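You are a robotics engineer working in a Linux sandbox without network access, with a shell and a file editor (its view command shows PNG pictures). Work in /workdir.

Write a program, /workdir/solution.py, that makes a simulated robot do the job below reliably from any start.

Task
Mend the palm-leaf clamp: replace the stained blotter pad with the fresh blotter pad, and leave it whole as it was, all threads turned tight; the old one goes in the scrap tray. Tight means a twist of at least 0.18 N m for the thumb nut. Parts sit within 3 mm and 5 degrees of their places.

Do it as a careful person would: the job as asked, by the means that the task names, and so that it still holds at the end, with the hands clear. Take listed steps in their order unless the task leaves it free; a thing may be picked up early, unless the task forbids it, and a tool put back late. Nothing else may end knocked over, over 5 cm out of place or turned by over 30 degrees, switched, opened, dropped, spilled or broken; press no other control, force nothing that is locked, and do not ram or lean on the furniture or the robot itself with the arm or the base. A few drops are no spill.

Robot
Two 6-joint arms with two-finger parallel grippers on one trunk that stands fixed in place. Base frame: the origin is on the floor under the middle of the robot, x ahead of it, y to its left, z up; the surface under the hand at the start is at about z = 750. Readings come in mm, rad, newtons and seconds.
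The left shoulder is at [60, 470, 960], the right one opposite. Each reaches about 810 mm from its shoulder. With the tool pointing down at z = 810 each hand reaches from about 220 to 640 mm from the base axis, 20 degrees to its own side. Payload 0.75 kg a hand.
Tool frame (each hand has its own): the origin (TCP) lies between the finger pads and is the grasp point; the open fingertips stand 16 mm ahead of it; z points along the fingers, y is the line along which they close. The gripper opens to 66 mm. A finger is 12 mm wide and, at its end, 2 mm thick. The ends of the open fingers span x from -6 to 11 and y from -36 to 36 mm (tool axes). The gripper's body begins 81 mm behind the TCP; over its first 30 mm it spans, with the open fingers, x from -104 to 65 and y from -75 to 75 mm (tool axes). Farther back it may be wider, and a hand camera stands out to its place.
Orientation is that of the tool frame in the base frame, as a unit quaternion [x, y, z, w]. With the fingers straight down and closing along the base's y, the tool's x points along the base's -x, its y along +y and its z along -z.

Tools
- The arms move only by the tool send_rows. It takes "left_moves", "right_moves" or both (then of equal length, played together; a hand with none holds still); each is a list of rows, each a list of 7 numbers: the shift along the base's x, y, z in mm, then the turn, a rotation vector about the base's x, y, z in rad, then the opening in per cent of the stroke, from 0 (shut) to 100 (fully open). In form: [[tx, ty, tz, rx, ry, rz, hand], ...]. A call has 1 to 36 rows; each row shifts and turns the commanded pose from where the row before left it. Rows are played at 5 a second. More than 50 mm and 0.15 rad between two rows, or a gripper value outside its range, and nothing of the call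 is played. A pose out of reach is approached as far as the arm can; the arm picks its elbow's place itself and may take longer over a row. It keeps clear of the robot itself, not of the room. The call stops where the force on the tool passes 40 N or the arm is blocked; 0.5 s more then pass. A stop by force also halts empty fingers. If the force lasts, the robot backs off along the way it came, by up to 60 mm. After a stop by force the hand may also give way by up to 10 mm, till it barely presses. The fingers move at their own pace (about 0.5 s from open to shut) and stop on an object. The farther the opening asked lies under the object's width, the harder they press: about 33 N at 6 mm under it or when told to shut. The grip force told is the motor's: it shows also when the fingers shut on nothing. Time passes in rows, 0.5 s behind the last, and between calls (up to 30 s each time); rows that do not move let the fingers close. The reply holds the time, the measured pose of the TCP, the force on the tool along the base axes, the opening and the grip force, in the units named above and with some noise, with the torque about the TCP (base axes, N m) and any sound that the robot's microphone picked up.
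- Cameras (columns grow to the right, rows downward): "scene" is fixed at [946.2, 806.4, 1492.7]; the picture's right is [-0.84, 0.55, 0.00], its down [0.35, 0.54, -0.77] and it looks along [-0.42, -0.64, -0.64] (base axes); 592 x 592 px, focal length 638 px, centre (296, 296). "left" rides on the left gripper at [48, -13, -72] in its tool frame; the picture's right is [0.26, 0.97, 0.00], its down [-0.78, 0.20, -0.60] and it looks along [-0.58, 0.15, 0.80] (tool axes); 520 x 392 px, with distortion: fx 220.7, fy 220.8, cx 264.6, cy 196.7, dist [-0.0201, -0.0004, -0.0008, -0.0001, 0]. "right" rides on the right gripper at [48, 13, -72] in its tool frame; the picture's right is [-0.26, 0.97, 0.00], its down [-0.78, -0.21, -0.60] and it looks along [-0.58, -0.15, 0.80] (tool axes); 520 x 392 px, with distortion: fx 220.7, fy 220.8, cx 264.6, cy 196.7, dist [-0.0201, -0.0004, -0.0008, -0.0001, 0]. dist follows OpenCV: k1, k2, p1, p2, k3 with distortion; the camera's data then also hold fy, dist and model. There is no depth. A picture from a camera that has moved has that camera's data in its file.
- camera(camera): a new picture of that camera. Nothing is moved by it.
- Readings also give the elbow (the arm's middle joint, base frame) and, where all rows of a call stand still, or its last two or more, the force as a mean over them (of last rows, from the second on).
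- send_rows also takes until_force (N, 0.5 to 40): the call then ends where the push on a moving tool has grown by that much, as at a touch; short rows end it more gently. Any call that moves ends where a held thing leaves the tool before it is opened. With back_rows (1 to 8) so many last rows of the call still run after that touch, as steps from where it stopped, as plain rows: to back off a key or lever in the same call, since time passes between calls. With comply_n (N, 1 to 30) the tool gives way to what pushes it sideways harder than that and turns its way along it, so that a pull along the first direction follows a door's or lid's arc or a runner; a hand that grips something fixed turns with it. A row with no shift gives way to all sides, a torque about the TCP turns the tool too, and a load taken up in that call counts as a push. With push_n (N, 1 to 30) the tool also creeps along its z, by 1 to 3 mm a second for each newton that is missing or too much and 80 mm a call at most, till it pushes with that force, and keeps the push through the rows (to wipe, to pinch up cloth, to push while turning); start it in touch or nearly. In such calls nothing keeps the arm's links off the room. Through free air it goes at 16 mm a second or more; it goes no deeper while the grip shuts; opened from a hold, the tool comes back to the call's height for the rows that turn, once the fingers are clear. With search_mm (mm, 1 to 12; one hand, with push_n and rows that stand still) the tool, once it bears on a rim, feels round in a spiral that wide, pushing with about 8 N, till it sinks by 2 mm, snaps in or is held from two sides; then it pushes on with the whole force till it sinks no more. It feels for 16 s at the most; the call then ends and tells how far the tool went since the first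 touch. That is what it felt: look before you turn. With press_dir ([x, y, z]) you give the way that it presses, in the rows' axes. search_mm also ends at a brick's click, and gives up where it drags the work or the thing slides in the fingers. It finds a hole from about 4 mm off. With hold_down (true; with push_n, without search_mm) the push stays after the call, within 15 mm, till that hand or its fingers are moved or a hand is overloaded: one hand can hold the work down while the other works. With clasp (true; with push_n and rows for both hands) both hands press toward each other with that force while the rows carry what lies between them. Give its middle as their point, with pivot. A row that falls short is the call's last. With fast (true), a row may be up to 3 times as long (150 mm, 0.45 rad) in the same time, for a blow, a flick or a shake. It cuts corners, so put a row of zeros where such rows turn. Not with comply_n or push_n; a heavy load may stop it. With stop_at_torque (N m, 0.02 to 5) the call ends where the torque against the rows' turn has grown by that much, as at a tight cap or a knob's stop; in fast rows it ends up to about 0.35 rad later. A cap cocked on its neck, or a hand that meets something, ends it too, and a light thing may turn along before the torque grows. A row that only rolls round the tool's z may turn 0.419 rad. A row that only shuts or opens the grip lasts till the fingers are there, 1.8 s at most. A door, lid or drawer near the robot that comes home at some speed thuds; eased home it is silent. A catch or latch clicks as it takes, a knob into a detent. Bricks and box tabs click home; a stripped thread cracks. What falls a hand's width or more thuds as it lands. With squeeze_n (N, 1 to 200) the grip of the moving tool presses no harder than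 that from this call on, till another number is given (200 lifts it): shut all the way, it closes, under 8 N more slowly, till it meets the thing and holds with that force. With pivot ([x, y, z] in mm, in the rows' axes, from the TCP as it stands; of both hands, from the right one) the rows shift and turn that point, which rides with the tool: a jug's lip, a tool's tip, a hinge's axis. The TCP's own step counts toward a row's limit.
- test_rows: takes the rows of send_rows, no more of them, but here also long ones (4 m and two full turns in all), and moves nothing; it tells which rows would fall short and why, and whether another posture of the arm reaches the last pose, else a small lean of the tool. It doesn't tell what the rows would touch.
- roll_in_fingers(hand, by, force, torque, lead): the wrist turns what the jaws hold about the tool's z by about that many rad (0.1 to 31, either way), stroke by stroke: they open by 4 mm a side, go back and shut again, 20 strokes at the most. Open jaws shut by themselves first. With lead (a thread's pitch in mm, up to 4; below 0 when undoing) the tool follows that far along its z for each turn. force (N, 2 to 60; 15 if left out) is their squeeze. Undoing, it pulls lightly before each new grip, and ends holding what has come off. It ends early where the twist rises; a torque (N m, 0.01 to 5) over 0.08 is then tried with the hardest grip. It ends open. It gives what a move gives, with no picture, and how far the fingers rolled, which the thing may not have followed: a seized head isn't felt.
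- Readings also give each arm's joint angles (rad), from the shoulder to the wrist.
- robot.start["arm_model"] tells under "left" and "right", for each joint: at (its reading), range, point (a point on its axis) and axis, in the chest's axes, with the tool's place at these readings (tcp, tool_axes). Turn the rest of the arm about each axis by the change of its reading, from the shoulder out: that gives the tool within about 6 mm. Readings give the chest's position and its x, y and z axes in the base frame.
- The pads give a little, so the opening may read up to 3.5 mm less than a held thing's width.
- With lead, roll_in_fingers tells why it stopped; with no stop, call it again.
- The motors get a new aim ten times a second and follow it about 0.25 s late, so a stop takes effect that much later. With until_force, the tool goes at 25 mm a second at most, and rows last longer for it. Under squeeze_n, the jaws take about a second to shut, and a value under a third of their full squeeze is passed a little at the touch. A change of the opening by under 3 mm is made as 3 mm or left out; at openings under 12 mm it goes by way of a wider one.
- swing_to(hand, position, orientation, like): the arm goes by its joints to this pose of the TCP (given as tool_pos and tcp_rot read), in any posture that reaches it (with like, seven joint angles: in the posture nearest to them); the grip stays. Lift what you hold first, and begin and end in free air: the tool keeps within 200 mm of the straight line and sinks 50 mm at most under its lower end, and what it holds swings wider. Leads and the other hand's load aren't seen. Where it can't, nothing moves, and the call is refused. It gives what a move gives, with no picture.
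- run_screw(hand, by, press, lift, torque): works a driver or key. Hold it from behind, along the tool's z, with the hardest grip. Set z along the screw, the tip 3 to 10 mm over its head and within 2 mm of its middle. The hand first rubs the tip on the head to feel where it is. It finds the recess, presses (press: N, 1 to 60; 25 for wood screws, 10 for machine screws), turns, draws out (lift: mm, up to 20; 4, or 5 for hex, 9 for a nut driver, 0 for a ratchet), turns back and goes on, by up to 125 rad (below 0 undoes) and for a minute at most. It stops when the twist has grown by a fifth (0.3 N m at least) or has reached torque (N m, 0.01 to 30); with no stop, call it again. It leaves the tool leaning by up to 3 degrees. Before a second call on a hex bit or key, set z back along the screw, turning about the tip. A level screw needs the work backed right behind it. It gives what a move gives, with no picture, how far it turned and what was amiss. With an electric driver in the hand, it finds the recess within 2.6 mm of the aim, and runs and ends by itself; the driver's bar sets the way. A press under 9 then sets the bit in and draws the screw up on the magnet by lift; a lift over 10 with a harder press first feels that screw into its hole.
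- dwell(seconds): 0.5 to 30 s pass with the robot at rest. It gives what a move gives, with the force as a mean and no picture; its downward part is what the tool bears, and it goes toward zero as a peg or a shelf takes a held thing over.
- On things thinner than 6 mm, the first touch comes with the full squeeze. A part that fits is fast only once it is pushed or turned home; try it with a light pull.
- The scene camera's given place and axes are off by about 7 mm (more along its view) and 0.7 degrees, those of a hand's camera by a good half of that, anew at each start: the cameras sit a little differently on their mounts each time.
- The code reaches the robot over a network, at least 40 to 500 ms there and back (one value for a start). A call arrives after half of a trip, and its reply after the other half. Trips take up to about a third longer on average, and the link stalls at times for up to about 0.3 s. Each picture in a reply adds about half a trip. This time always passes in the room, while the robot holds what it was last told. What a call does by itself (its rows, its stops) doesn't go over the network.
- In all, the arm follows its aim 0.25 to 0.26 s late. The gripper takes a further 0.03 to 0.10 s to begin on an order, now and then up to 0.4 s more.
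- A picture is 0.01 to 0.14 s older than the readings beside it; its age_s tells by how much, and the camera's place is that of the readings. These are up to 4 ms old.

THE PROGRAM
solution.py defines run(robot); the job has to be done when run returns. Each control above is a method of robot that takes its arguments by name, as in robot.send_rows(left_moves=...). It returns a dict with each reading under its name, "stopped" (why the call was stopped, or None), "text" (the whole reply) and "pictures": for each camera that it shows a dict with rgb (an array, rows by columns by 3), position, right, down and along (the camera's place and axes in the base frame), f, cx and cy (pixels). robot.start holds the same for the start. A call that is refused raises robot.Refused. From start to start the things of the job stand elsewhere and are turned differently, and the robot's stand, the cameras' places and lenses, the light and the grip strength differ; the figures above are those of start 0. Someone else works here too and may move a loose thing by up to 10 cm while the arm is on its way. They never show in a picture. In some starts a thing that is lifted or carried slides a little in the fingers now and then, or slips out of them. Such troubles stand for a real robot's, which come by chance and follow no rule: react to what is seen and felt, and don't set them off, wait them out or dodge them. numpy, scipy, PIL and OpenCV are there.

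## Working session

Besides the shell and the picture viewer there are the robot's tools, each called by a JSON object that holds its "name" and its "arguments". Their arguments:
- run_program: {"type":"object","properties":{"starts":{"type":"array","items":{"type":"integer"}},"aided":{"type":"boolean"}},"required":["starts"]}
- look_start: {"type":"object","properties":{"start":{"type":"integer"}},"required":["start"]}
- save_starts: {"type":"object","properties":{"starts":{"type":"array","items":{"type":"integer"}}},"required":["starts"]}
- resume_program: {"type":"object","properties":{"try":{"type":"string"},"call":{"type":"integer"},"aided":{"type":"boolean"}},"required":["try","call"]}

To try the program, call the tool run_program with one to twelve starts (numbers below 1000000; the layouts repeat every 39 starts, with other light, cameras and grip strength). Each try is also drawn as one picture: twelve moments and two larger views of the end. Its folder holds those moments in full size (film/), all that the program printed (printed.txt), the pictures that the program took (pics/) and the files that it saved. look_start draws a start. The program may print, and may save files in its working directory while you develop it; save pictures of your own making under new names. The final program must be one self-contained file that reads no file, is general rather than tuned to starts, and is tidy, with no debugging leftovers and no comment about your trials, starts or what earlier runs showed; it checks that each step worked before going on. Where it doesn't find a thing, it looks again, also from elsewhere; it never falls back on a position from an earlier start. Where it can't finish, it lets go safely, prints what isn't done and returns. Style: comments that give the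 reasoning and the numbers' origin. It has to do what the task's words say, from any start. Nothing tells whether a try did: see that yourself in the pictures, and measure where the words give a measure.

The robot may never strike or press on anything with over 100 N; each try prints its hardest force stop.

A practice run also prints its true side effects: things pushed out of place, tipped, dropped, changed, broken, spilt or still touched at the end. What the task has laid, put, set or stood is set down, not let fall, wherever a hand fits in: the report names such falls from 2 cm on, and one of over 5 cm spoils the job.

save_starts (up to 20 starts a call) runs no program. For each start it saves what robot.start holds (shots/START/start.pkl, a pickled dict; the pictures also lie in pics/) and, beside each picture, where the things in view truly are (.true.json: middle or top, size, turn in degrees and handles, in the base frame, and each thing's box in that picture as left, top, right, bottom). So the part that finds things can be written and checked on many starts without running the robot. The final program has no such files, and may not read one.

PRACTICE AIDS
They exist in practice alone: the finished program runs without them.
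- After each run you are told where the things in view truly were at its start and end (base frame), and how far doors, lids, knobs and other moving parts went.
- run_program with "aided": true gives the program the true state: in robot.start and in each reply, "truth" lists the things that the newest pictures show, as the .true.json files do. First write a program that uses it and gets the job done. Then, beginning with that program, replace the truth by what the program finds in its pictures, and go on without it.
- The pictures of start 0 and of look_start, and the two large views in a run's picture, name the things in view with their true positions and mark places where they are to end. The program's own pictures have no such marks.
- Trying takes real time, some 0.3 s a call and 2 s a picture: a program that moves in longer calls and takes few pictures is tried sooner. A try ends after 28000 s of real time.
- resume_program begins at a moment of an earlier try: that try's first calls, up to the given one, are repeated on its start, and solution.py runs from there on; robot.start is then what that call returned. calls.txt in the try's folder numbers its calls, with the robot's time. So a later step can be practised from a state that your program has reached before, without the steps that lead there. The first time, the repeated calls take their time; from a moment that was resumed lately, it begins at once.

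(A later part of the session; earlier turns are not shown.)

```bash
cd /workdir && cat dev/p3_arm.py
```

```text
# ---------------------------------------------------------------- one arm

JOINTS = [0, 1, 3, 4, 5, 6]     # the third joint in the readings never moves
MATCHED = 0.72                  # the score of a true fit; one that has slid along a plate gets about 0.6
BLOCKED = 12.0                  # N upward; friction alone reads up to 5 on the way down
HELD_FAST = 10.0                # N downward; friction alone reads up to 8 on the way up

# Points on the open hand in the tool frame.  At five places along z, the rows give its back, its front
# (with the camera) and its outer side.
HAND_PROFILE = np.array([(-81, -104, 65, 75), (-70, -41, 65, 72), (-55, -30, 24, 66), (-25, -16, 18, 55), (TIP, -6, 11, 36)])
HAND = np.array([(x, y, z) for z in np.linspace(-81, TIP, 20)
                 for back, front, outer in [[np.interp(z, HAND_PROFILE[:, 0], column) for column in HAND_PROFILE.T[1:]]]
                 for x in np.linspace(back, front, 9) for y in (-outer, -STROKE / 2, STROKE / 2, outer)])


def camera_pose(picture):
    axes = np.array([picture["right"], picture["down"], picture["along"]]).T
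    return pose(Rotation.from_matrix(axes).as_matrix(), picture["position"])


class Lag:
    """What each joint lags behind its command: a sag, which changes with the hand's lever about the
    joint, and friction against its last motion.  A Kalman filter for each joint learns all three."""

    def __init__(self):
        self.numbers = np.array([[0.0, 0.018, 0.006, 0.0, 0.0, 0.0], np.zeros(6),
                                 [0.002, 0.013, 0.007, 0.0035, 0.005, 0.003]]).T
        self.doubt = np.array([np.diag([0.005, 0.02, 0.25 * friction]) ** 2 for friction in self.numbers[:, 2]])

    @staticmethod
    def terms(lever, drag):
        return np.c_[np.ones(6), lever, -drag]

    def at(self, lever, drag):
        return (self.numbers * self.terms(lever, drag)).sum(1)

    def blur(self, distance):
        """What the model leaves out changes by about 0.002 rad over 200 mm."""
        self.doubt[:, 0, 0] += 0.002 ** 2 * (0.1 + distance / 200)

    def learn(self, lever, drag, miss, noise):
        terms = self.terms(lever, drag)
        spread = np.einsum("jab,jb->ja", self.doubt, terms)
        gain = spread / ((spread * terms).sum(1) + noise ** 2)[:, None]
        self.numbers += gain * np.clip(miss, -0.015, 0.015)[:, None]    # more is no friction, but a touch
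        self.doubt -= gain[:, :, None] * spread[:, None, :]


class Arm:
    """Poses given to and by an arm are true ones: its readings, put right by what its camera saw."""

    def __init__(self, robot, name):
        self.robot, self.name = robot, name
        self.side = 1 if name == "left" else -1
        self.heading = -self.side * np.pi / 2       # its camera looks toward the other arm
        self.reply = start = robot.start
        model, chest = start["arm_model"][name], np.array(start["chest position"])
        axes = np.array(model["axis"])[JOINTS]
        self.axes = axes / np.linalg.norm(axes, axis=1)[:, None]
        self.points = np.array(model["point"])[JOINTS] + chest
        self.zero = np.array(model["at"])[JOINTS]
        self.home = pose(Rotation.from_matrix(np.array(model["tool_axes"]).T).as_matrix(), model["tcp"] + chest)
        self.shoulder = self.points[1]
        self.given_mount = self.mount = inverse(self.home) @ camera_pose(start["pictures"][name])
        self.error = np.zeros(6)                    # true joint angles less the read ones
        self.doubt = np.eye(6) * 0.04 ** 2          # their covariance, and that of the pose self.watched
        self.watched = None
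        self.looked_from = self.home
        self.lag = Lag()
        self.drag = np.zeros(6)                     # which way each joint last moved, -1 to 1
        self.command = self.home
        self.adrift = True                          # self.command is only roughly known
        self.opening = STROKE
        self.held, self.hold = None, None           # the thing in the fingers and its pose in the tool frame

    # ---- kinematics

    def forward(self, joints, jacobian=False):
        T, axes, points = np.eye(4), [], []
        for axis, point, angle in zip(self.axes, self.points, joints - self.zero):
            axes.append(T[:3, :3] @ axis)
            points.append(apply(T, point))
            R = rot(axis * angle)
            T = T @ pose(R, point - R @ point)
        T = T @ self.home
        if jacobian:
            return T, np.vstack([np.cross(axes, T[:3, 3] - np.array(points)).T, np.array(axes).T])
        return T

    def lever(self, joints):
        """The hand's level distance from each joint's axis, beyond that at the start, in metres."""
        return (self.forward(joints, True)[1][2] - self.forward(self.zero, True)[1][2]) / 1000

    def stretch(self, T):
        return np.linalg.norm(T[:3, 3] - WRIST * T[:3, 2] - self.shoulder)

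    def solve(self, T, joints, limit=FULL_REACH):
        """Joint angles near the given ones for the pose, which is drawn in if it lies too far out."""
        arm = T[:3, 3] - WRIST * T[:3, 2] - self.shoulder
        T = pose(p=arm * min(0.0, limit / np.linalg.norm(arm) - 1)) @ T
        for _ in range(40):
            now, J = self.forward(joints, True)
            step = np.linalg.solve(J, np.r_[T[:3, 3] - now[:3, 3], rotvec(T[:3, :3] @ now[:3, :3].T)])
            size = np.abs(step).max()
            joints = joints + step * min(1.0, 0.3 / (size + 1e-12))
            if size < 1e-5:
                break
        return joints

    def leaning(self, point, heading, ahead, most=0.7, reach=EASY_REACH):
        """The most upright hand pose at the point that is in easy reach, or None."""
        for lean in np.arange(0, most + 1e-6, 0.002):
            T = hand_pose(point, heading, lean, ahead)
            if self.stretch(T) <= reach:
                return T
        return None

    # ---- readings

    def reading(self):
        turn = Rotation.from_quat(self.reply[self.name + "_tcp_rot"])
        return pose(turn.as_matrix(), self.reply[self.name + "_tool_pos"])

    def read_joints(self, T=None):
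        """The joint readings are rounded to 0.6 mm at the hand, so they are refined from the pose."""
        rounded = np.array(self.reply[self.name + "_joint angles"])[JOINTS]
        return self.solve(self.reading() if T is None else T, rounded, np.inf)

    def joints(self):
        return self.read_joints() + self.error

    def tool(self):
        return self.forward(self.joints())

    def miss(self, T):
        """How far the hand is from the pose: to the side, and upward."""
        x, y, z = self.tool()[:3, 3] - T[:3, 3]
        return np.hypot(x, y), z

    def gap(self):
        return self.reply[self.name + "_finger_gap"]

    def push(self):
        return self.reply[self.name + "_ft_force"][2]

    def torque(self):
        return self.reply[self.name + "_moment"][2]

    def held_pose(self):
        return self.tool() @ self.hold

    def grips(self, thing):
        return thing.width - 4.5 < self.gap() < thing.width + 2     # the pads give up to 3.5 mm

    # ---- motion

    def send(self, poses, **options):
        """Play commanded poses, one row each unless a row would be too long."""
        rows = []
        for T in poses:
            shift, turn = T[:3, 3] - self.command[:3, 3], rotvec(T[:3, :3] @ self.command[:3, :3].T)
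            rolls = np.linalg.norm(shift) < 1.0 and np.linalg.norm(np.cross(turn, T[:3, 2])) < 0.005
            count = int(max(np.linalg.norm(shift) / 48, np.linalg.norm(turn) / (0.41 if rolls else 0.145))) + 1
            # The robot plays a row to 0.1 mm and 0.01 degrees, so the command is tracked in those steps.
            shift, turn = np.round(shift / count, 1), np.radians(np.round(np.degrees(turn / count), 2))
            rows += [[*shift.tolist(), *turn.tolist(), 100 * self.opening / STROKE]] * count
            self.command = pose(rot(count * turn) @ self.command[:3, :3], self.command[:3, 3] + count * shift)
        for first in range(0, len(rows), 36):
            self.reply = self.robot.send_rows(**{self.name + "_moves": rows[first:first + 36]}, **options)
            if self.reply["stopped"]:
                self.command, self.adrift = self.reading(), True
                raise Mishap(f"the {self.name} arm was stopped ({self.reply['stopped']})")

    def lead(self, joints, drag):
        """The command under which the joints come to rest at these true angles."""
        return self.forward(joints - self.error - self.lag.at(self.lever(joints), drag))

    def follow(self, path, noise=None, settle=False):
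        """Go through true joint angles.  With a noise, the way should be free, and the miss at the end
        is learnt from.  To settle, the lead for friction is taken out again, or the joints creep on."""
        start, last, run, poses = self.tool(), self.joints(), np.zeros(6), []
        for joints in path:
            step, last = joints - last, joints
            run = np.where(step * run >= 0, run + step, step)
            self.drag = np.clip(self.drag + step / 0.002, -1, 1)
            poses.append(self.lead(joints, self.drag))
        self.send(poses + [poses[-1], self.lead(last, 0.3 * self.drag)] * settle)
        self.lag.blur(apart(start, self.tool())[0])
        if noise and self.push() > BLOCKED:
            raise Mishap(f"something is in the way of the {self.name} hand")
        if noise and not self.adrift:
            if apart(self.forward(last), self.tool())[0] > 13:      # friction makes up to 8 mm
                self.lag, self.adrift = Lag(), True
                raise Mishap(f"the {self.name} hand doesn't get where it is sent")
            # A joint that went under 0.009 rad one way may still be stuck.
            self.lag.learn(self.lever(last), self.drag, self.joints() - last, np.where(np.abs(run) > 0.009, noise, 1))
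        if settle:
            self.drag *= 0.3

    def path(self, poses, step, joints):
        """Joint angles along straight lines from the given ones through the poses."""
        path, A = [], self.forward(joints)
        for B in poses:
            distance, angle = apart(A, B)
            count = int(max(distance / step, angle / 0.125)) + 1
            for k in range(1, count + 1):
                joints = self.solve(between(A, B, k / count), joints)
                path.append(joints)
            A = B
        return path

    def move(self, *poses, step=30.0, touch=False):
        self.follow(self.path(poses, step, self.joints()), None if touch else 0.005)

    def rise(self, height, step=10.0, touch=False):
        self.move(raised(self.tool(), height), step=step, touch=touch)

    def come_down(self, T, further=0.0, touch=False):
        """Back off upward, come down to the pose and go further down without a halt.  Every joint
        arrives from the same side each time, so the miss repeats, to 0.002 rad, and can be learnt away."""
        joints = self.solve(T, self.joints())
        rate = np.linalg.solve(self.forward(joints, True)[1], [0, 0, -1.0, 0, 0, 0])
        way = np.where(np.abs(rate) > 4e-4, np.sign(rate), 1.0)
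        back = way * np.maximum(12 * np.abs(rate), [0.008, 0.014, 0.014, 0.012, 0.012, 0.012])
        path = [joints - share * back for share in (1.3, 1.3, 1.3, 1.0, 0.7, 0.45, 0.2, 0.0)]
        if further:
            path += self.path([raised(T, -further)], 3.0, joints)
        self.follow(path, None if touch else 0.002, settle=True)

    def aim(self, T, within):
        """Come down to the pose until the arm hits it."""
        for _ in range(5):
            self.come_down(T)
            aside, above = self.miss(T)
            if aside < within and abs(above) < 1.5:
                break

    def sweep(self, poses):
        """Turn on the spot, from the first pose through the others.  Joints that have nothing to do in
        this are left in the middle of their friction, where they neither creep nor push the work."""
        joints, commands = self.solve(poses[0], self.joints()), []
        for T in poses[1:]:
            before, joints = joints, self.solve(T, joints)
            self.drag = np.sign(joints - before) * (np.abs(joints - before) > 5e-4)
            commands.append(self.lead(joints, self.drag))
        self.send(commands)

    def wipe(self, shift):
        """From just over a thing, press on it and pull it along.  The robot itself keeps up the push
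        and so changes the command."""
        start = self.command
        self.adrift = True
        self.send([start] * 8 + [pose(p=share * shift) @ start for share in np.linspace(0, 1, 25)],
                  push_n=5, press_dir=[0, 0, -1])
        self.command = self.reading()

    def slide(self, shift):
        """Lead the soft arm ever further, till it has drawn what it grips over the table by the shift."""
        start, lead = self.tool(), np.zeros(3)
        for _ in range(10):
            rest = shift - (self.tool() - start)[:3, 3] * (1, 1, 0)
            if rest @ shift < 0.2 * np.linalg.norm(shift):
                break
            lead += rest * 2.5 / max(np.linalg.norm(rest), 1.5)
            self.move(pose(p=lead) @ start, touch=True)

    def relax(self):
        """Stop pressing, and stay."""
        self.drag *= 0.3
        self.send([self.lead(self.joints(), self.drag)])

    def swing(self, T):
        """Only a swing, which needs free air, sets the commanded pose to a known one."""
        joints = self.solve(T, self.joints())
        T = self.lead(joints, np.zeros(6))
        self.reply = self.robot.swing_to(hand=self.name, position=T[:3, 3].tolist(),
                                         orientation=Rotation.from_matrix(T[:3, :3]).as_quat().tolist(),
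                                         like=np.insert(joints - self.error, 2, 0.0).tolist())
        if self.reply["stopped"]:
            self.command = self.reading()
            raise Mishap(f"the {self.name} arm was stopped ({self.reply['stopped']})")
        self.command, self.adrift = T, False

    def fingers(self, opening):
        self.opening = float(np.clip(opening, 0, STROKE))
        self.send([self.command])

    def grip(self, thing):
        """Shut on the thing with the full force, which comes 6 mm under its width."""
        self.fingers(thing.width - 11)
        if not self.grips(thing):
            raise Mishap(f"the fingers shut to {self.gap():.1f} mm instead of on the {thing.name}")

    def release(self, thing):
        """Open only a little while the fingers are down among other things."""
        self.relax()
        self.fingers(thing.width + 22)
        self.held = None

    def withdraw(self):
        self.rise(45)
        if self.opening < STROKE:
            self.fingers(STROKE)

    # ---- sight

    def view(self, picture=None):
        picture = picture or self.robot.camera(camera=self.name)["pictures"][self.name]
        view = View(picture, self.read_joints(camera_pose(picture) @ inverse(self.given_mount)), self.gap())
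        for side in (-1, 1):
            view.cover(apply(inverse(self.mount), (FINGER_HULL + (0, view.gap / 2, 0)) * (1, side, 1)))
        return view

    def camera(self, view):
        return self.forward(view.joints + self.error) @ self.mount

    def expect(self, thing, view, still):
        """The covariance of the joint errors and of the thing's pose, before it is looked for."""
        doubt, nut = np.zeros((12, 12)), isinstance(thing, Nut)
        doubt[:6, :6] = self.doubt[:6, :6]
        height = 25 if thing.askew else 4.0 if nut else 0.1     # a nut's height on its thread is open
        tilt = 0.2 if thing.askew and not nut else 0.001
        doubt[6:, 6:] = np.diag([20, 20, height, tilt, tilt, 0.2]) ** 2
        if still and self.watched is thing.pose:
            doubt = self.doubt.copy()
        elif still:     # the other arm saw it, and this one takes over that arm's measure of the table
            doubt[6:, 6:] = np.diag([2, 2, 0.1, 0.001, 0.001, 0.01]) ** 2
        # The errors change with the posture, by about 0.001 rad over 100 mm or a quarter turn.
        distance, angle = apart(self.forward(view.joints), self.looked_from)
        doubt[:6, :6] += np.eye(6) * 0.001 ** 2 * (0.2 + distance / 100 + angle / 1.5)
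        return doubt

    def locate(self, thing, radius=15.0, turn=0.12, still=False, view=None, around=None):
        """Look for the thing within the radius of where it was.  That it lies flat at a known
        height also tells how the hand truly stands, and if it has lain still since it was
        last seen, so does its shift in the picture: a Kalman filter on joint errors and pose."""
        view = view or self.view()
        if self.held:
            corners = self.held.corners()
            view.cover(apply(inverse(self.mount) @ self.hold, np.linspace(corners[:4], corners[4:], 30).reshape(-1, 3)))
        prior = np.linalg.inv(self.expect(thing, view, still))
        count = 0 if isinstance(thing, Nut) else int(turn / 0.06)
        yaws = (np.pi / 2 if thing.pose is None else yaw_of(thing.pose)) + 0.06 * np.arange(-count, count + 1)
        around = thing.pose[:2, 3] if around is None else around
        guesses = []
        for rest in TABLE + np.array([0, 30, 60, 90]) if thing.askew else [thing.rest]:
            guesses += candidates(view, self.camera(view), thing, rest, around, radius, yaws)
        if thing.askew and isinstance(thing, Plate):
            guesses += [guess @ pose(rot([roll, 0, 0])) for roll in (0.6, -0.6, 1.2, -1.2) for guess in guesses[:3]]
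        if thing.pose is not None:      # a mostly hidden thing gives no patch
            guesses.insert(0 if thing.askew else len(guesses), thing.pose)
        sightings = []
        for guess in guesses:
            origin = thing.pose if still else guess

            def place(x):
                return inverse(self.forward(view.joints + self.error + x[:6]) @ self.mount) @ origin @ twist(x[6:])

            x = np.r_[np.zeros(6), untwist(inverse(origin) @ guess)]
            expected = None if thing.pose is None or thing.askew else np.r_[x[:6], untwist(inverse(origin) @ thing.pose)]
            x, information, score = match(view, thing, place, x, prior, expected)
            T = origin @ twist(x[6:])
            twin = thing.twin and np.all(np.abs(thing.twin.pose[:3, 3] - T[:3, 3]) < (20, 20, 7))
            if score > MATCHED and x @ prior @ x < 200 and T[2, 3] > TABLE - 12 and not twin:
                sightings.append((score, T, x[:6], information))
                if score > 0.93 or not thing.askew:     # with height and tilt open, a fair fit may be a false one
                    break
        if sightings:
            _, T, error, information = max(sightings, key=lambda sighting: sighting[0])
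            thing.pose = T if T[2, 2] < np.cos(0.05) else flat(*T[:3, 3], yaw_of(T))
            self.error = self.error + error
            self.doubt, self.watched = np.linalg.inv(information), thing.pose
            self.looked_from = self.forward(view.joints)
        return bool(sightings)

    def check_hold(self):
        """See how the held thing sits in the fingers: it may slide in them, and pitch about the pads.
        Tells whether it was made out."""
        thing = self.held
        if not self.grips(thing):
            raise Mishap(f"the {thing.name} has left the fingers")
        nut = isinstance(thing, Nut)
        prior = np.diag(1 / np.array([6, 6, 2, 0.02, 0.02, 0.001] if nut else [10, 1.5, 3, 0.02, 0.08, 0.015]) ** 2)
        view, pads, fits = self.view(), pose(self.hold[:3, :3], (0, 0, TIP - 4)), []
        for pitch in (0, -0.12, 0.12, -0.25, 0.25):
            def hold(x):
                return pads @ twist(x + (0, 0, 0, 0, pitch, 0)) @ inverse(pads) @ self.hold

            x, _, score = match(view, thing, lambda x: inverse(self.mount) @ hold(x), np.zeros(6), prior, np.zeros(6))
            fits.append((score - 0.2 * abs(pitch), hold(x)))
            if fits[-1][0] > 0.88:
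                break
        score, best = max(fits, key=lambda f: f[0])
        if score > MATCHED:
            self.hold = best
        return score > MATCHED
```

```bash
cd /workdir && sed -n 1,400p dev/p4_job.py
```

```text
# ---------------------------------------------------------------- the job

# Where a hand looks round from (x, y toward its own side, lean); high enough to pass over the leaflet.
LOOKOUTS = [(330, 130, 0.26), (250, 60, 0.0), (250, 280, 0.0), (420, 200, 0.26), (340, 300, 0.26), (330, 20, 0.26)]
LOOKOUT_HEIGHT = TABLE + 290
# The table in front of the robot, as a grid on which free room is sought.
GRID_X, GRID_Y = np.arange(150, 600, 5.0), np.arange(-450, 455, 5.0)
NUT_DEPTH = 11.0        # a nut is turned about the point this far ahead of the TCP, 5 mm under its top
# A post's chamfer catches what is within 1.8 mm, and its shoulder, 9 mm further down, lets pass what is
# within 1 mm.  After three straight tries, aims 1.1 mm to each side are tried.
AIMS = [(0, 0)] * 3 + [(1.1 * np.cos(a), 1.1 * np.sin(a)) for a in 2 * np.pi / 3 * np.array([0, 1, 2, 0.5, 1.5, 2.5])]
# Ways to take a plate, best first: how far short of its middle, the greatest lean and the greatest reach.
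# From 20 mm the camera sees both holes; nearer the end the hand reaches farther, or gets past a neighbour.
GRASPS = [(20, 0, 588), (20, 0.3, 580), (40, 0.5, 580), (-15, 0.3, 580), (60, 0.6, 585), (-50, 0.3, 580), (85, 0.7, 592)]
TIGHT = 0.25            # N m: the 0.18 asked for and twice the noise of 0.03; the fingers slip at about 0.35
TIGHT_ENOUGH = 0.21     # N m, where they slip sooner
SEAT_STIFFNESS = 0.28   # N m for each rad that a seated nut is turned on
WRIST_FRICTION = 0.08   # N m, till it has been measured
TRIES = 6               # of each step


class Job:
    def __init__(self, robot):
        self.robot = robot
        self.mishaps = (Mishap, robot.Refused, ValueError)      # the last from a fit without a solution
        self.arms = [Arm(robot, "left"), Arm(robot, "right")]
        self.stained = Plate("stained pad", "green", 50, 10)
        self.fresh = Plate("fresh pad", "white", 50, 10)
        below = [Plate("bottom pad", "white", 50, 10), Plate("dark bundle", "wood", 50, 13)]
        above = [Plate("pale bundle", "yellow", 50, 13), Plate("top pad", "white", 50, 10),
                 Plate("board", "red", 54, 16)]
        self.nuts = [Nut("left nut", POST_AT), Nut("right nut", -POST_AT)]
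        for a, b in (self.nuts, (self.fresh, above[1])):
            a.twin, b.twin = b, a
        self.clamp = Clamp(below + [self.stained] + above, list(self.nuts))
        self.tray = Tray("scrap tray", "blue", *TRAY)
        self.loose = [self.fresh]       # the parts that lie about
        self.pile = []                  # those of them that lie on each other, from the table up
        self.lost = None                # a thing that isn't where it was
        self.blocked = None             # the grid, with 1 where the table isn't bare
        self.leaflet = None             # the same, with 1 only where the tall leaflet stands
        self.origin = None              # where the clamp stood, and how the arm stood that saw it there
        self.shunned = []               # places where something went wrong with a load
        self.active = self.arms[0]      # the arm that is out over the table
        self.worker = None              # the arm that handles the plates at the clamp
        self.steps = [("find the clamp, the tray and the fresh pad", self.survey)]
        self.steps += [(f"take the {nut.name} off", self.take_nut_off, nut) for nut in self.nuts]
        self.steps += [(f"take the {plate.name} off", self.pile_up, plate) for plate in above[::-1]]
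        self.steps += [("put the stained pad into the scrap tray", self.scrap, self.stained)]
        self.steps += [(f"put the {plate.name} on", self.put_plate_on, plate) for plate in [self.fresh] + above]
        self.steps += [(f"screw the {nut.name} tight", self.put_nut_on, nut) for nut in self.nuts]
        self.steps += [("set the clamp straight and look it over", self.finish)]

    # ---- getting about

    def nearest(self, point):
        """The arm whose shoulder is nearer; the left if it is a near thing."""
        return self.arms[0] if point[1] > -12 else self.arms[1]

    def other(self, arm):
        return self.arms[arm is self.arms[0]]

    def park(self, arm):
        self.travel(arm, hand_pose((230, 330 * arm.side, TABLE + 240), arm.heading / 2))

    def clearance(self, arm, T):
        """The height of the TCP at which hand and load, placed as in T, pass 15 mm over all that is known."""
        points = apply(T, [(x, y, TIP + 4) for x in (-50, 50) for y in (-55, 55)])
        points[:, 2] = T[2, 3] - TIP - 4
        if arm.held:
            points = np.vstack([points, apply(T @ arm.hold, arm.held.corners())])
        low, high = points.min(0) - 15, points.max(0) + 15
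        top = TABLE + NUT_HEIGHT
        for thing in [self.clamp, self.tray] + self.loose:
            if thing.pose is not None:
                box = apply(thing.pose, thing.corners())
                if np.all(box.min(0)[:2] < high[:2]) and np.all(box.max(0)[:2] > low[:2]):
                    top = max(top, box[:, 2].max())
        return top + T[2, 3] - low[2]

    def travel(self, arm, T):
        """Go round by the corner nearest to the robot and farthest from the leaflet, which stands
        to the clamp's left.  A load is carried low, so that it wouldn't fall far.  Only one arm
        is out at a time; the other waits high up on its own side."""
        if self.active is not arm:
            self.park(self.active)
        self.active = arm
        A = arm.tool()
        route = np.array([A[:2, 3], np.minimum(A[:2, 3], T[:2, 3]), T[:2, 3]])
        marks = np.r_[0, np.cumsum(np.linalg.norm(np.diff(route, axis=0), axis=1) + 1e-6)]
        poses = []
        for share in np.linspace(0, 1, int(marks[-1] / 25) + 2):
            poses.append(between(A, T, share))
            poses[-1][:2, 3] = [np.interp(share * marks[-1], marks, route[:, k]) for k in (0, 1)]
        needed = [self.clearance(arm, P) for P in poses]
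        for k, P in enumerate(poses):
            P[2, 3] = max(needed[max(k - 2, 0):k + 3]) if arm.held else max(*needed, A[2, 3], T[2, 3])
        poses[0][2, 3] = max(poses[0][2, 3], A[2, 3])
        if arm.adrift:
            arm.move(raised(poses[0], 10))
            arm.swing(raised(poses[0], 10))
        arm.move(*poses, T)

    def lookout(self, arm, x, y, lean):
        self.travel(arm, hand_pose((x, y * arm.side, LOOKOUT_HEIGHT), 0.0, lean))
        return arm.view()

    # ---- finding things

    def search(self, thing, arms):
        """Look for the thing from one lookout after the other, beginning near where it was."""
        for arm in arms:
            spots = LOOKOUTS
            if thing.pose is not None:
                spots = sorted(spots, key=lambda s: np.hypot(s[0] + 400 * s[2] - thing.pose[0, 3],
                                                             s[1] * arm.side - thing.pose[1, 3]))
            for x, y, lean in spots:
                view = self.lookout(arm, x, y, lean)
                if arm.locate(thing, 250, np.pi / 2, view=view, around=(x + 50 + 300 * lean, y * arm.side)):
                    return
        raise Failure(f"the {thing.name} can't be found")

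    def calibrate(self, arm):
        """Views of the clamp from different sides tell the errors of all the arm's joints."""
        for k, (back, aside, height, heading) in enumerate([(60, 30, 210, 0.0), (70, 70, 170, 0.7), (0, 60, 165, 1.0)]):
            point = self.clamp.pose[:3, 3] + (-back, min(aside, 30) if arm.side > 0 else -aside - 30, height)
            self.travel(arm, hand_pose(point, heading * arm.heading))
            arm.locate(self.clamp, 60, 0.2, still=k > 0)

    def survey(self):
        for arm in self.arms:
            views = [arm.view(arm.robot.start["pictures"][arm.name])]
            for share in (0.6, 0.3, 0.0):       # each turn gives the fingers another background
                arm.swing(hand_pose((260, 250 * arm.side, LOOKOUT_HEIGHT), share * arm.heading, 0.1))
                views.append(arm.view())
            arm.mount = find_mount(views, arm.given_mount)
        self.search(self.clamp, self.arms)
        self.worker = self.nearest(self.clamp.pose[:3, 3])
        self.calibrate(self.worker)
        self.origin = self.clamp.pose, self.worker.tool(), self.worker.error
        views = [(self.worker, self.lookout(self.worker, *spot)) for spot in LOOKOUTS[1:3]]
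        helper = self.other(self.worker)
        for spot in (LOOKOUTS[5], LOOKOUTS[1], LOOKOUTS[0]):
            views.append((helper, self.lookout(helper, *spot)))
            helper.locate(self.clamp, 80, 0.25, still=True, view=views[-1][1])
        self.clamp.pose = self.origin[0]
        self.clamp.place_parts()
        for thing in (self.tray, self.fresh):
            self.search(thing, self.arms[::-1])
        bare = np.max([view.from_above("wood", arm.camera(view), GRID_X, GRID_Y, TABLE) for arm, view in views], 0)
        blocked = cv2.morphologyEx((bare <= 0).astype("u1"), cv2.MORPH_OPEN, np.ones((2, 2)))    # knots and glints
        # The leaflet is what lies beyond the bare strip in front, past the clamp's left end.
        beyond = (GRID_Y[:, None] > self.clamp.pose[1, 3] + BED[0] / 2 + 15) & (np.cumsum(blocked == 0, 1) > 12)
        self.leaflet = cv2.morphologyEx(blocked * beyond, cv2.MORPH_OPEN, np.ones((7, 7)))
        # The robot's own stand is tall, and the hand widens upward: keep 20 mm more from the near side.
        self.blocked = cv2.dilate(blocked, np.ones((1, 5)), anchor=(4, 0))

    def free_spot(self, thing, wish, arms, reserved=()):
        """Room for the thing and the fingers: nearest to the wish (from the clamp's middle), in easy
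        reach of these arms, out of the reserved boxes if that can be, and so far in front of the clamp
        that the gripper's body (75 mm) clears a nut on it (14 mm)."""
        x, y = np.meshgrid(GRID_X, GRID_Y)
        half = np.array([thing.width, thing.length]) / 2
        crowding = cv2.blur(self.blocked.astype("f4"), tuple(2 * ((half + (20, 12)) // 5).astype(int) + 1))
        wish = self.clamp.pose[:2, 3] + wish
        cost = np.hypot(x - wish[0], y - wish[1]) + 1e5 * crowding
        # The hand's back stands out 104 mm; its side, 75 mm, passes over 30 mm of the leaflet's sloping front.
        cost += 1000.0 * cv2.dilate(self.leaflet, np.ones((30, 12)), anchor=(0, 0))
        boxes = [(apply(other.pose, other.corners())[:, :2], 2e3) for other in self.loose + [self.tray] if other is not thing]
        for box, price in boxes + [(box, 300) for box in reserved]:
            beside = 22 if np.ptp(box[:, 1]) > 100 and isinstance(thing, Plate) else 6
            low, high = box.min(0) - half - (beside, 16), box.max(0) + half + (beside, 16)
            cost[(x > low[0]) & (x < high[0]) & (y > low[1]) & (y < high[1])] += price
        for point in self.shunned:
            cost[np.hypot(x - point[0], y - point[1]) < 50] += 100
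        cost[x > self.clamp.pose[0, 3] - 97] = np.inf
        for arm in arms:
            reach = np.hypot(x - arm.shoulder[0], y - arm.shoulder[1])
            cost[(reach > EASY_REACH - 15) | (reach < LEAST_REACH + thing.length / 10)] = np.inf
        best = np.unravel_index(cost.argmin(), cost.shape)
        if cost[best] > 1900:
            raise Failure(f"there is no room on the table for the {thing.name}")
        return flat(x[best], y[best], TABLE, np.pi / 2)

    @staticmethod
    def lane(P):
        """Boxes round a plate at P, and round the fingers at its middle."""
        return [P[:2, 3] + np.outer((-1, 1), size) for size in ((29, 128), (45, 32))]

    def passing_spot(self, plate):
        """Where both arms reach."""
        return self.free_spot(plate, (-165, -45 * self.worker.side - self.clamp.pose[1, 3]), self.arms)

    def pile_spot(self, plate):
        return self.free_spot(plate, (-165, 100 * self.worker.side), [self.worker], self.lane(self.passing_spot(plate)) * 3)

    def nut_spot(self, arm, nut):
        """Toward the clamp's end, and out of the way of the plates."""
        reserved = []
        if any(self.put_plate_on in step for step in self.steps):
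            reserved = self.lane(self.passing_spot(self.fresh)) + self.lane(self.pile_spot(self.fresh))
        return self.free_spot(nut, (-110, 110 * arm.side), [arm], reserved)

    def has_room(self, arm, G, thing):
        """Whether the open hand can get to G, and there is clear of all but the thing."""
        points = apply(G, HAND)
        others = [other for other in [self.clamp, self.tray] + self.loose if other is not thing]
        rows = np.searchsorted(GRID_Y[:-1], points[:, 1] - 10)
        columns = np.searchsorted(GRID_X[:-1], points[:, 0] - 0.35 * (points[:, 2] - TABLE))
        return (LEAST_REACH - 15 < arm.stretch(G) < FULL_REACH and points[:, 2].min() > TABLE - 3
                and not self.leaflet[rows, columns].any() and not any(other.meets(points).any() for other in others))

    def see(self, arm, thing):
        """Look at a thing from where the hand stands; someone may have moved it by 100 mm."""
        if not (arm.locate(thing) or arm.locate(thing, 130, np.pi / 2)):
            self.lost = thing
            raise Mishap(f"the {thing.name} isn't where it was")

    def close_in(self, arm, thing, hover, within):
        """Bring the hand to hover(), which depends on the thing's pose, looking again at each stage."""
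        for attempt in range(7):
            near = attempt > 0 and arm.miss(hover())[0] < 15 and apart(arm.tool(), hover())[1] < 0.2
            if near:
                arm.aim(hover(), within)
            else:
                self.travel(arm, raised(hover(), 45))
            self.see(arm, thing)
            aside, above = arm.miss(hover())
            if near and aside < 2 * within and abs(above) < 2.5:
                return
        raise Mishap(f"the hand doesn't come to rest over the {thing.name}")

    # ---- carrying

    def strike_off(self, thing):
        for group in (self.clamp.plates, self.clamp.nuts, self.loose, self.pile):
            if thing in group:
                group.remove(thing)

    def lift(self, arm, thing):
        self.strike_off(thing)
        arm.held, arm.hold = thing, inverse(arm.tool()) @ thing.pose
        arm.hold[1, 3] = 0.0        # the fingers centre it
        arm.rise(max(15, self.clearance(arm, arm.tool()) - arm.tool()[2, 3]), 5.0, touch=True)
        arm.check_hold()

    def placing(self, arm, P):
        """The hand's pose that puts what it holds at P, which way round suits the arm."""
        options = [P @ flat(0, 0, 0, turn) @ inverse(arm.hold) for turn in (0, np.pi)]
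        return max(options, key=lambda T: arm.side * T[1, 0])

    def set_down(self, arm, P, mark=None):
        """Lay the held thing at P, or at P in the frame of a mark that is looked at on the way."""
        thing, gap = arm.held, mark.height + 3 if mark else 12.0

        def place():
            return P if mark is None else mark.pose @ P

        def hover():
            return raised(self.placing(arm, place()), gap)

        if mark:    # from straight above the load would hide it
            self.travel(arm, pose(p=(-100, 0, 15)) @ hover())
            self.see(arm, mark)
        self.travel(arm, raised(hover(), 15))
        arm.check_hold()
        arm.aim(hover(), 2.0)
        if mark:
            self.see(arm, mark)
        arm.come_down(hover(), gap + 1.5, touch=True)
        thing.rest, now = place()[2, 3], arm.held_pose()
        if now[2, 3] > thing.rest + 6:
            raise Mishap(f"the {thing.name} doesn't get down")
        arm.release(thing)
        thing.pose, thing.askew = flat(*now[:2, 3], thing.rest, yaw_of(now)), False
        self.loose.append(thing)
        arm.withdraw()
        self.see(arm, thing)

    def put_aside(self, arm):
        thing = arm.held
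        if isinstance(thing, Plate):
            return self.set_down(arm, self.free_spot(thing, (-165, -45 * arm.side - self.clamp.pose[1, 3]), [arm]))
        spot = self.nut_spot(arm, thing)
        spot[:3, :3] = rot((arm.heading - yaw_of(arm.tool()) + np.pi + yaw_of(arm.held_pose())) * UP)
        self.set_down(arm, spot)

    # ---- plates

    def plate_grasp(self, arm, plate, P, ways=GRASPS):
        """Where the hand takes the plate if it lies at P, or None if there is no way to.  The fingertips
        stay well over what the plate lies on; leaning, their corner dips by 7 mm x sine."""
        heading = yaw_of(P) + np.pi * np.round((0.85 * arm.heading - yaw_of(P)) / np.pi)
        for offset, most, reach in ways:
            point = P[:3, 3] - offset * np.array([np.cos(heading), np.sin(heading), 0])
            G = arm.leaning(point + 0.4 * plate.height * UP, heading, TIP, most, reach)
            if G is not None and P[2, 2] > 0.7:
                G = P @ inverse(flat(*P[:3, 3], yaw_of(P))) @ raised(G, 7 * np.hypot(*G[:2, 2]))
                if P[2, 3] > TABLE + POST_TOP or plate in self.clamp.plates or self.has_room(arm, G, plate):
                    return G
        return None

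    def pull_clear(self, arm, plate):
        """Where the fingers can't get round a plate, they press on it and pull it away from the clamp.
        The hand turns its narrow side to the clamp and leans away from it."""
        heading = (yaw_of(plate.pose) % np.pi) - np.pi / 2
        away = np.array([np.cos(heading), np.sin(heading), 0])
        away *= np.sign(away @ (plate.middle() - self.clamp.pose[:3, 3]))

        def hover():
            sine, cosine = np.abs(plate.pose[2, 1:3]) + 1e-6
            point = plate.middle() + (min(plate.width / sine, plate.height / cosine) / 2 + 8) * UP
            for turn, lean in [(0, 0.25), (0, 0.45), (0, 0.0), (2 * arm.heading, 0.0), (2 * arm.heading, 0.25)]:
                G = hand_pose(point, heading + turn, lean, TIP)
                if self.has_room(arm, G, plate):
                    return G
            raise Mishap(f"the hand can't get at the {plate.name}")

        self.close_in(arm, plate, hover, 3.0)
        for way in range(10, 70, 5):
            if self.plate_grasp(arm, plate, flat(*(plate.middle() + way * away)[:2], TABLE, yaw_of(plate.pose))) is not None:
                break
        arm.wipe((way + 10) * away)
        arm.rise(60, touch=True)
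        plate.askew = True
        for thing in self.loose[::-1]:      # it may have pushed others along
            if thing is plate or np.all(np.abs(thing.middle() - plate.middle())[:2] < (way + 70, 280)):
                self.look_for(thing)

    def take_plate(self, arm, plate):
        gap = 0.6 * plate.height + 4.5      # hovering so, the fingertips are 4.5 mm over the plate

        def grasp():
            self.clamp.place_parts()
            G = self.plate_grasp(arm, plate, plate.pose)
            if G is None:
                raise Mishap(f"the {arm.name} hand can't get round the {plate.name}")
            return G

        for _ in range(4):
            if plate in self.loose and self.plate_grasp(arm, plate, plate.pose) is None:
                self.pull_clear(arm, plate)
        self.close_in(arm, self.clamp if plate in self.clamp.plates else plate, lambda: raised(grasp(), gap), 1.0)
        # Too deep, the fingers would take the plate below as well; they may still sink as they shut.
        margin = 0.4 * plate.height - 2
        for _ in range(5):
            arm.come_down(raised(grasp(), gap), gap)
            aside, above = arm.miss(grasp())
            if aside < 2.5 and abs(above) < margin:
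                arm.grip(plate)
                if arm.miss(grasp())[1] > -margin - 0.3:
                    return self.lift(arm, plate)
                arm.fingers(STROKE)
        raise Mishap(f"the fingers don't come to rest beside the {plate.name}")

    def bring_near(self, arm, plate):
        """A plate that this arm can't take in the best way is first laid where it can."""
        if self.plate_grasp(arm, plate, plate.pose, GRASPS[:1]) is None:
            helper = self.nearest(plate.pose[:3, 3])
            self.take_plate(helper, plate)
            self.set_down(helper, self.passing_spot(plate))

    def sight_posts(self, arm, hover):
        """What the hand holds hides the posts, so they are sighted beforehand, from the very pose in
        which it will be put on.  Gives the arm's joint errors as they are there."""
        last = None
        for attempt in range(6):
            if attempt == 0 or arm.miss(hover())[0] > 15:
                self.travel(arm, raised(hover(), 30))
            else:
                arm.move(raised(hover(), 8), hover(), step=8.0)
            view = arm.view()
            if not arm.locate(self.clamp, view=view):
                self.see(arm, self.clamp)
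                continue
            self.clamp.pose = on_posts(view, arm.camera(view), self.clamp)
            read = arm.forward(view.joints) @ inverse(arm.forward(view.joints + arm.error)) @ self.clamp.pose
            posts = apply(read, [(x, 0, POST_TOP) for x in self.clamp.bare_posts()])
            if last is not None and np.abs(posts - last)[:, :2].max() < 1.0:
                return arm.error.copy()
            last = posts
        raise Mishap("the posts aren't seen clearly")

    def holes_height(self, arm):
        """Look at the held plate: how high its underside is at the higher of its holes, over the table."""
        arm.check_hold()
        return apply(inverse(self.clamp.pose) @ arm.held_pose(), [(-POST_AT, 0, 0), (POST_AT, 0, 0)])[:, 2].max()

    def put_on_posts(self, arm, plate):
        """Come down from just over the posts; the plate's height then tells whether they have gone in.
        A post that rubs tips the plate in the fingers till it wedges, so it is levelled stage by stage."""
        def target(height, offset=(0, 0)):
            return self.placing(arm, self.clamp.at(*offset, height))

        seat = self.clamp.top()
        self.travel(arm, target(POST_TOP + 15))
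        for offset in AIMS:
            if not arm.check_hold():
                raise Mishap(f"the {plate.name} isn't made out in the fingers")
```

```bash
cd /workdir && sed -n 400,740p dev/p4_job.py
```

```text
                raise Mishap(f"the {plate.name} isn't made out in the fingers")
            arm.aim(target(POST_TOP + 5, offset), 0.8)
            arm.come_down(target(POST_TOP + 5, offset), 11.0, touch=True)
            before, height = POST_TOP - 0.5, self.holes_height(arm)
            while seat + 2.5 < height < before - 2:
                arm.move(target(max(height - 13, seat - 2), offset), step=4.0, touch=True)
                before, height = height, self.holes_height(arm)
            if height < seat + 4:
                break
            arm.rise(POST_TOP + 18 - height, 5.0, touch=True)
        else:
            raise Mishap(f"the {plate.name} doesn't go onto the posts")
        arm.release(plate)
        self.clamp.plates.append(plate)
        self.clamp.place_parts()
        arm.withdraw()
        if not arm.locate(self.clamp):
            self.lost = plate
            raise Mishap(f"the {plate.name} isn't seen in its place")

    # ---- nuts

    def turning(self, arm, nut):
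        """The two headings between which the hand turns the nut, lower one first, and its lean.
        Upright it rolls by half turns.  At a far post it leans outward, which holds for a quarter turn."""
        point = self.clamp.at(nut.post, 0, POST_TOP + NUT_HEIGHT)[:3, 3]
        if arm.leaning(point, arm.heading, NUT_DEPTH, 0.0) is not None:
            return arm.heading - np.pi / 2, arm.heading + np.pi / 2, 0.0
        outward = np.arctan2(*(point - arm.shoulder)[1::-1])
        T = arm.leaning(point, outward + np.pi / 4, NUT_DEPTH, 0.6, EASY_REACH + 4)
        if T is None:
            raise Failure(f"the {nut.name} is out of reach")
        return outward - np.pi / 4, outward + np.pi / 4, np.arccos(-T[2, 2])

    @staticmethod
    def nut_grasp(P, heading, lean):
        """The hand on a nut at P; the fingertips stay 5 mm over its underside."""
        return hand_pose(P[:3, 3] + (NUT_HEIGHT - 5 + 6 * np.sin(lean)) * UP, heading, lean, NUT_DEPTH)

    def turn(self, arm, T, P, angle):
        """Turn the hand from the pose T about the axis of a nut at P."""
        count = int(abs(angle) / (0.4 if upright(T) else 0.13)) + 1
        arm.sweep([turned(T, P[:3, 3], a) for a in np.linspace(0, angle, count + 1)])

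    def grip_nut(self, arm, nut, heading, lean):
        """With the open fingers beside the nut: a grip off its axis would drag the clamp about."""
        for _ in range(7):
            self.see(arm, nut)
            G = self.nut_grasp(nut.pose, heading, lean)
            aside, above = arm.miss(G)
            if aside < 1.3 and abs(above) < 2.8:
                return arm.grip(nut)
            if aside > 9:
                break
            arm.come_down(G)
        raise Mishap(f"the fingers don't come to rest beside the {nut.name}")

    def approach_nut(self, arm, nut, heading, lean):
        def hover():
            return raised(self.nut_grasp(nut.pose, heading, lean), 6)

        self.close_in(arm, nut, hover, 1.5)
        arm.come_down(hover(), 6)
        self.grip_nut(arm, nut, heading, lean)

    def stroke(self, arm, nut, start, end, lean):
        """Turn the gripped nut from one heading to the other."""
        self.turn(arm, self.nut_grasp(nut.pose, start, lean), nut.pose, end - start)
        if not arm.grips(nut):
            raise Mishap(f"the fingers have slid off the {nut.name}")
        nut.turns += (end - start) / (2 * np.pi)
        nut.rest = self.clamp.nut_height(nut)

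    def new_grip(self, arm, nut, start, end, lean):
        """Open, turn back from the end of a stroke to its start, and grip again."""
        arm.fingers(nut.width + 22)
        self.turn(arm, self.nut_grasp(nut.pose, end, lean), nut.pose, start - end)
        self.grip_nut(arm, nut, start, lean)

    def comes_off(self, arm):
        """Pull ever harder, by some 4 N a step: the soft arm rises only if no thread holds the nut."""
        before = arm.tool()
        for lead in np.arange(3, 20, 2):
            arm.move(raised(before, lead), touch=True)
            if arm.miss(before)[1] > 3.5:
                return True
            if arm.push() < -HELD_FAST:
                break
        arm.move(before, touch=True)
        arm.relax()
        return False

    def unscrew(self, arm, nut):
        """Turns beyond the thread's end do no harm, but a pull on a fast nut drags the clamp."""
        low, high, lean = self.turning(arm, nut)
        self.clamp.place_parts()
        self.approach_nut(arm, nut, low, lean)
        due = max(THREAD_TURNS, nut.turns) + 0.49
        for _ in range(int((THREAD_TURNS + 4) * 2 * np.pi / (high - low))):
            self.stroke(arm, nut, low, high, lean)
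            if nut.turns > due:
                before = arm.tool()
                if self.comes_off(arm):
                    nut.pose = arm.tool() @ inverse(before) @ nut.pose
                    return self.lift(arm, nut)
                due = nut.turns + 0.99
            self.new_grip(arm, nut, low, high, lean)
        raise Mishap(f"the {nut.name} doesn't come off")

    def take_nut(self, arm, nut, lean=None):
        """Take a loose nut, with this lean if one is given, from whichever side has room."""
        for share, slant in [(1, 0.0), (0, 0.0), (0.5, 0.0), (0, 0.25), (0.5, 0.25), (1, 0.25), (1.5, 0.0), (0, 0.45), (2, 0.0)]:
            way = share * arm.heading, slant if lean is None else lean
            if self.has_room(arm, self.nut_grasp(nut.pose, *way), nut):
                self.approach_nut(arm, nut, *way)
                return self.lift(arm, nut)
        nut.askew = True        # so it is moved to a better place
        raise Mishap(f"the hand can't get at the {nut.name}")

    def start_thread(self, arm, nut):
        """Take the nut to its post, press it on lightly and turn it, till a pull shows that the thread has it."""
        low, high, lean = self.turning(arm, nut)

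        def over_post():
            return self.nut_grasp(self.clamp.at(nut.post, 0, POST_TOP + 5), high, lean)

        error = self.sight_posts(arm, over_post)
        self.take_nut(arm, nut, lean)
        arm.error = error
        for offset in AIMS:
            self.travel(arm, raised(over_post(), 15))
            if not arm.check_hold():
                raise Mishap(f"the {nut.name} isn't made out in the fingers")
            P = self.clamp.at(nut.post + offset[0], offset[1], POST_TOP + 5)
            T = pose(p=(P - over_post() @ arm.hold)[:3, 3]) @ over_post()
            arm.aim(T, 0.9)
            arm.come_down(T, 8.5, touch=True)
            self.turn(arm, raised(T, -8.5), P, low - high)
            if not self.comes_off(arm):
                break
        else:
            raise Mishap(f"the {nut.name} doesn't take its thread")
        arm.held = None
        nut.turns = THREAD_TURNS - (high - low) / (2 * np.pi)
        self.clamp.nuts.append(nut)
        self.clamp.place_parts()
        self.new_grip(arm, nut, high, low, lean)

    def tighten(self, arm, nut):
        """Run the gripped nut down by quarter turns.  What the wrist reads while it runs freely is
        friction; what it reads beyond that is the twist, which is brought up in ever shorter steps
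        till two readings agree, or till it grows no more because the fingers slip."""
        low, high, lean = self.turning(arm, nut)
        readings, most = [], 0.0
        for _ in range(int((THREAD_TURNS + 3) * 2 * np.pi / (high - low))):
            heading, twists = high, [0.0, 0.0]
            while heading > low + 1e-3:
                step = (TIGHT - most) / SEAT_STIFFNESS * (2 if nut.turns > 0.7 else 1)
                step = min(np.clip(step, 0.15, np.pi / 2), heading - low)
                self.stroke(arm, nut, heading, heading - step, lean)
                heading -= step
                readings.append(arm.torque())
                twists.append(readings[-1] - (np.median(readings[:12]) if len(readings) > 8 else WRIST_FRICTION))
                most = max(*twists[-2:], 0.7 * most)
                if min(twists[-2:]) > TIGHT or TIGHT_ENOUGH < twists[-3] > twists[-1] - 0.015:
                    return
            self.new_grip(arm, nut, high, low, lean)
        raise Mishap(f"the {nut.name} doesn't get tight")

    # ---- the steps; each begins with empty hands and goes on from wherever a mishap has left things

    def take_nut_off(self, nut):
        if nut in self.clamp.nuts:
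            arm = self.nearest(nut.pose[:3, 3])
            self.unscrew(arm, nut)
            self.put_aside(arm)

    def pile_up(self, plate):
        self.bring_near(self.worker, plate)
        self.take_plate(self.worker, plate)
        top = self.pile[-1] if self.pile else None
        self.set_down(self.worker, raised(top.pose, top.height) if top else self.pile_spot(plate))
        self.pile.append(plate)

    def in_tray(self, plate):
        corners = apply(inverse(self.tray.pose) @ plate.pose, plate.corners())
        return np.all(np.abs(corners) < (TRAY[0] / 2, TRAY[1] / 2, TRAY[2]))

    def scrap(self, plate):
        if not self.in_tray(plate):
            arm = self.nearest(self.tray.pose[:3, 3])
            self.bring_near(arm, plate)
            self.take_plate(arm, plate)
            self.set_down(arm, pose(p=(0, 0, TRAY_FLOOR)), self.tray)
        if not self.in_tray(plate):
            raise Mishap(f"the {plate.name} doesn't lie in the tray")

    def put_plate_on(self, plate):
        arm = self.worker
        if plate not in self.clamp.plates:
            self.bring_near(arm, plate)
            error = self.sight_posts(arm, lambda: self.plate_grasp(arm, plate, self.clamp.at(0, 0, POST_TOP + 5)))
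            self.take_plate(arm, plate)
            arm.error = error
            self.put_on_posts(arm, plate)

    def put_nut_on(self, nut):
        arm = self.nearest(self.clamp.at(nut.post, 0, 0)[:3, 3])
        if nut in self.clamp.nuts:
            self.approach_nut(arm, nut, *self.turning(arm, nut)[1:])
        else:
            self.start_thread(arm, nut)
        self.tighten(arm, nut)
        arm.release(nut)
        nut.turns = 0.0
        self.see(arm, nut)
        if nut.pose[2, 3] > self.clamp.nut_height(nut) + 2.5:
            nut.turns = (nut.pose[2, 3] - self.clamp.nut_height(nut)) / PITCH
            self.take_nut_off(nut)
            raise Mishap(f"the {nut.name} jammed before it was down")
        arm.withdraw()

    def finish(self):
        """Turning the nuts makes the clamp creep over the table.  Seen from the same pose as at first, that
        shows to half a mm.  It is drawn back one end at a time, which takes too little force to tip it."""
        origin, station, error = self.origin
        for count in range(5, -1, -1):
            self.travel(self.worker, station)
            self.worker.error = error
            self.see(self.worker, self.clamp)
            self.clamp.place_parts()
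            shifts = {nut: apply(origin - self.clamp.pose, (nut.post, 0, 0)) * (1, 1, 0) for nut in self.nuts}
            nut = max(shifts, key=lambda nut: np.linalg.norm(shifts[nut]))
            if np.linalg.norm(shifts[nut]) < 2.0 or not count:
                break
            arm = self.nearest(nut.pose[:3, 3])
            self.approach_nut(arm, nut, *self.turning(arm, nut)[1:])
            arm.slide(shifts[nut])
            arm.release(nut)
            arm.withdraw()
        self.park(self.active)

    # ---- mishaps

    def look_for(self, thing):
        arm = self.active
        if not arm.locate(thing, 130, np.pi / 2):
            arm = self.nearest(thing.pose[:3, 3])
            self.search(thing, [arm, self.other(arm)])

    def find_again(self, thing):
        """A part that has fallen onto its posts is left there."""
        if isinstance(thing, (Plate, Nut)):
            self.strike_off(thing)
            thing.askew = True
        self.look_for(thing)
        self.lost = None
        if not thing.askew:
            return
        P = inverse(self.clamp.pose) @ thing.pose
        if isinstance(thing, Nut) and np.hypot(P[0, 3] - thing.post, P[1, 3]) < 7:
            thing.askew = False
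            self.clamp.nuts.append(thing)
        elif isinstance(thing, Plate) and P[2, 2] > 0.999 and np.all(np.abs(P[:3, 3] - self.clamp.top() * UP) < (9, 9, 5)):
            thing.askew = False
            self.clamp.plates.append(thing)
        else:
            self.loose.append(thing)
        self.clamp.place_parts()

    def tidy_up(self):
        """What has fallen is laid on a free spot, where it lies flat and is in nothing's way."""
        for thing in list(self.loose):
            if thing.askew and not (thing is self.stained and self.in_tray(thing)):
                arm = self.nearest(thing.pose[:3, 3])
                (self.take_nut if isinstance(thing, Nut) else self.take_plate)(arm, thing)
                self.put_aside(arm)

    def empty_hands(self):
        arm = self.active
        arm.fingers(arm.opening)        # gives the fingers time to shut on nothing
        if arm.held and arm.grips(arm.held):
            self.shunned.append(arm.held_pose()[:2, 3])
            arm.rise(30, 5.0, touch=True)
            self.put_aside(arm)
        else:
            if arm.held:
                arm.held.pose, self.lost, arm.held = arm.held_pose(), arm.held, None
            arm.fingers(STROKE)
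            arm.rise(60)

    def recover(self):
        """Get back to empty hands, with every thing's place known."""
        lost = self.lost
        if lost and self.active.held:       # the mark that a load was bound for
            self.lost = None
        self.empty_hands()
        for thing in {self.lost, lost} - {None}:
            self.find_again(thing)
        if self.blocked is not None:
            self.tidy_up()

    def give_up(self):
        """Put down what is held, on a free spot or else where the hand stands, and take the hand away."""
        arm = self.active
        for way_out in (self.empty_hands, lambda: arm.held and self.lower(arm), lambda: self.park(arm)):
            try:
                way_out()
            except (Failure, *self.mishaps) as trouble:
                print(f"On the way out: {trouble}.")

    @staticmethod
    def lower(arm):
        while arm.held_pose()[2, 3] > TABLE + 3 and arm.push() < BLOCKED:
            arm.rise(-8, touch=True)
        arm.release(arm.held)
        arm.withdraw()

    def attempt(self, step, *things):
        for count in range(TRIES):
            try:
                if count:
                    self.recover()
                return step(*things)
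            except self.mishaps as mishap:
                print(f"Trying again: {mishap}.")
        raise Failure(f"{TRIES} tries weren't enough")

    def work(self):
        try:
            while self.steps:
                self.attempt(*self.steps[0][1:])
                self.steps.pop(0)
        except Failure as failure:
            print(f"Giving up: {failure}.  Not done: " + "; ".join(step[0] for step in self.steps) + ".")
            self.give_up()


def run(robot):
    Job(robot).work()
```

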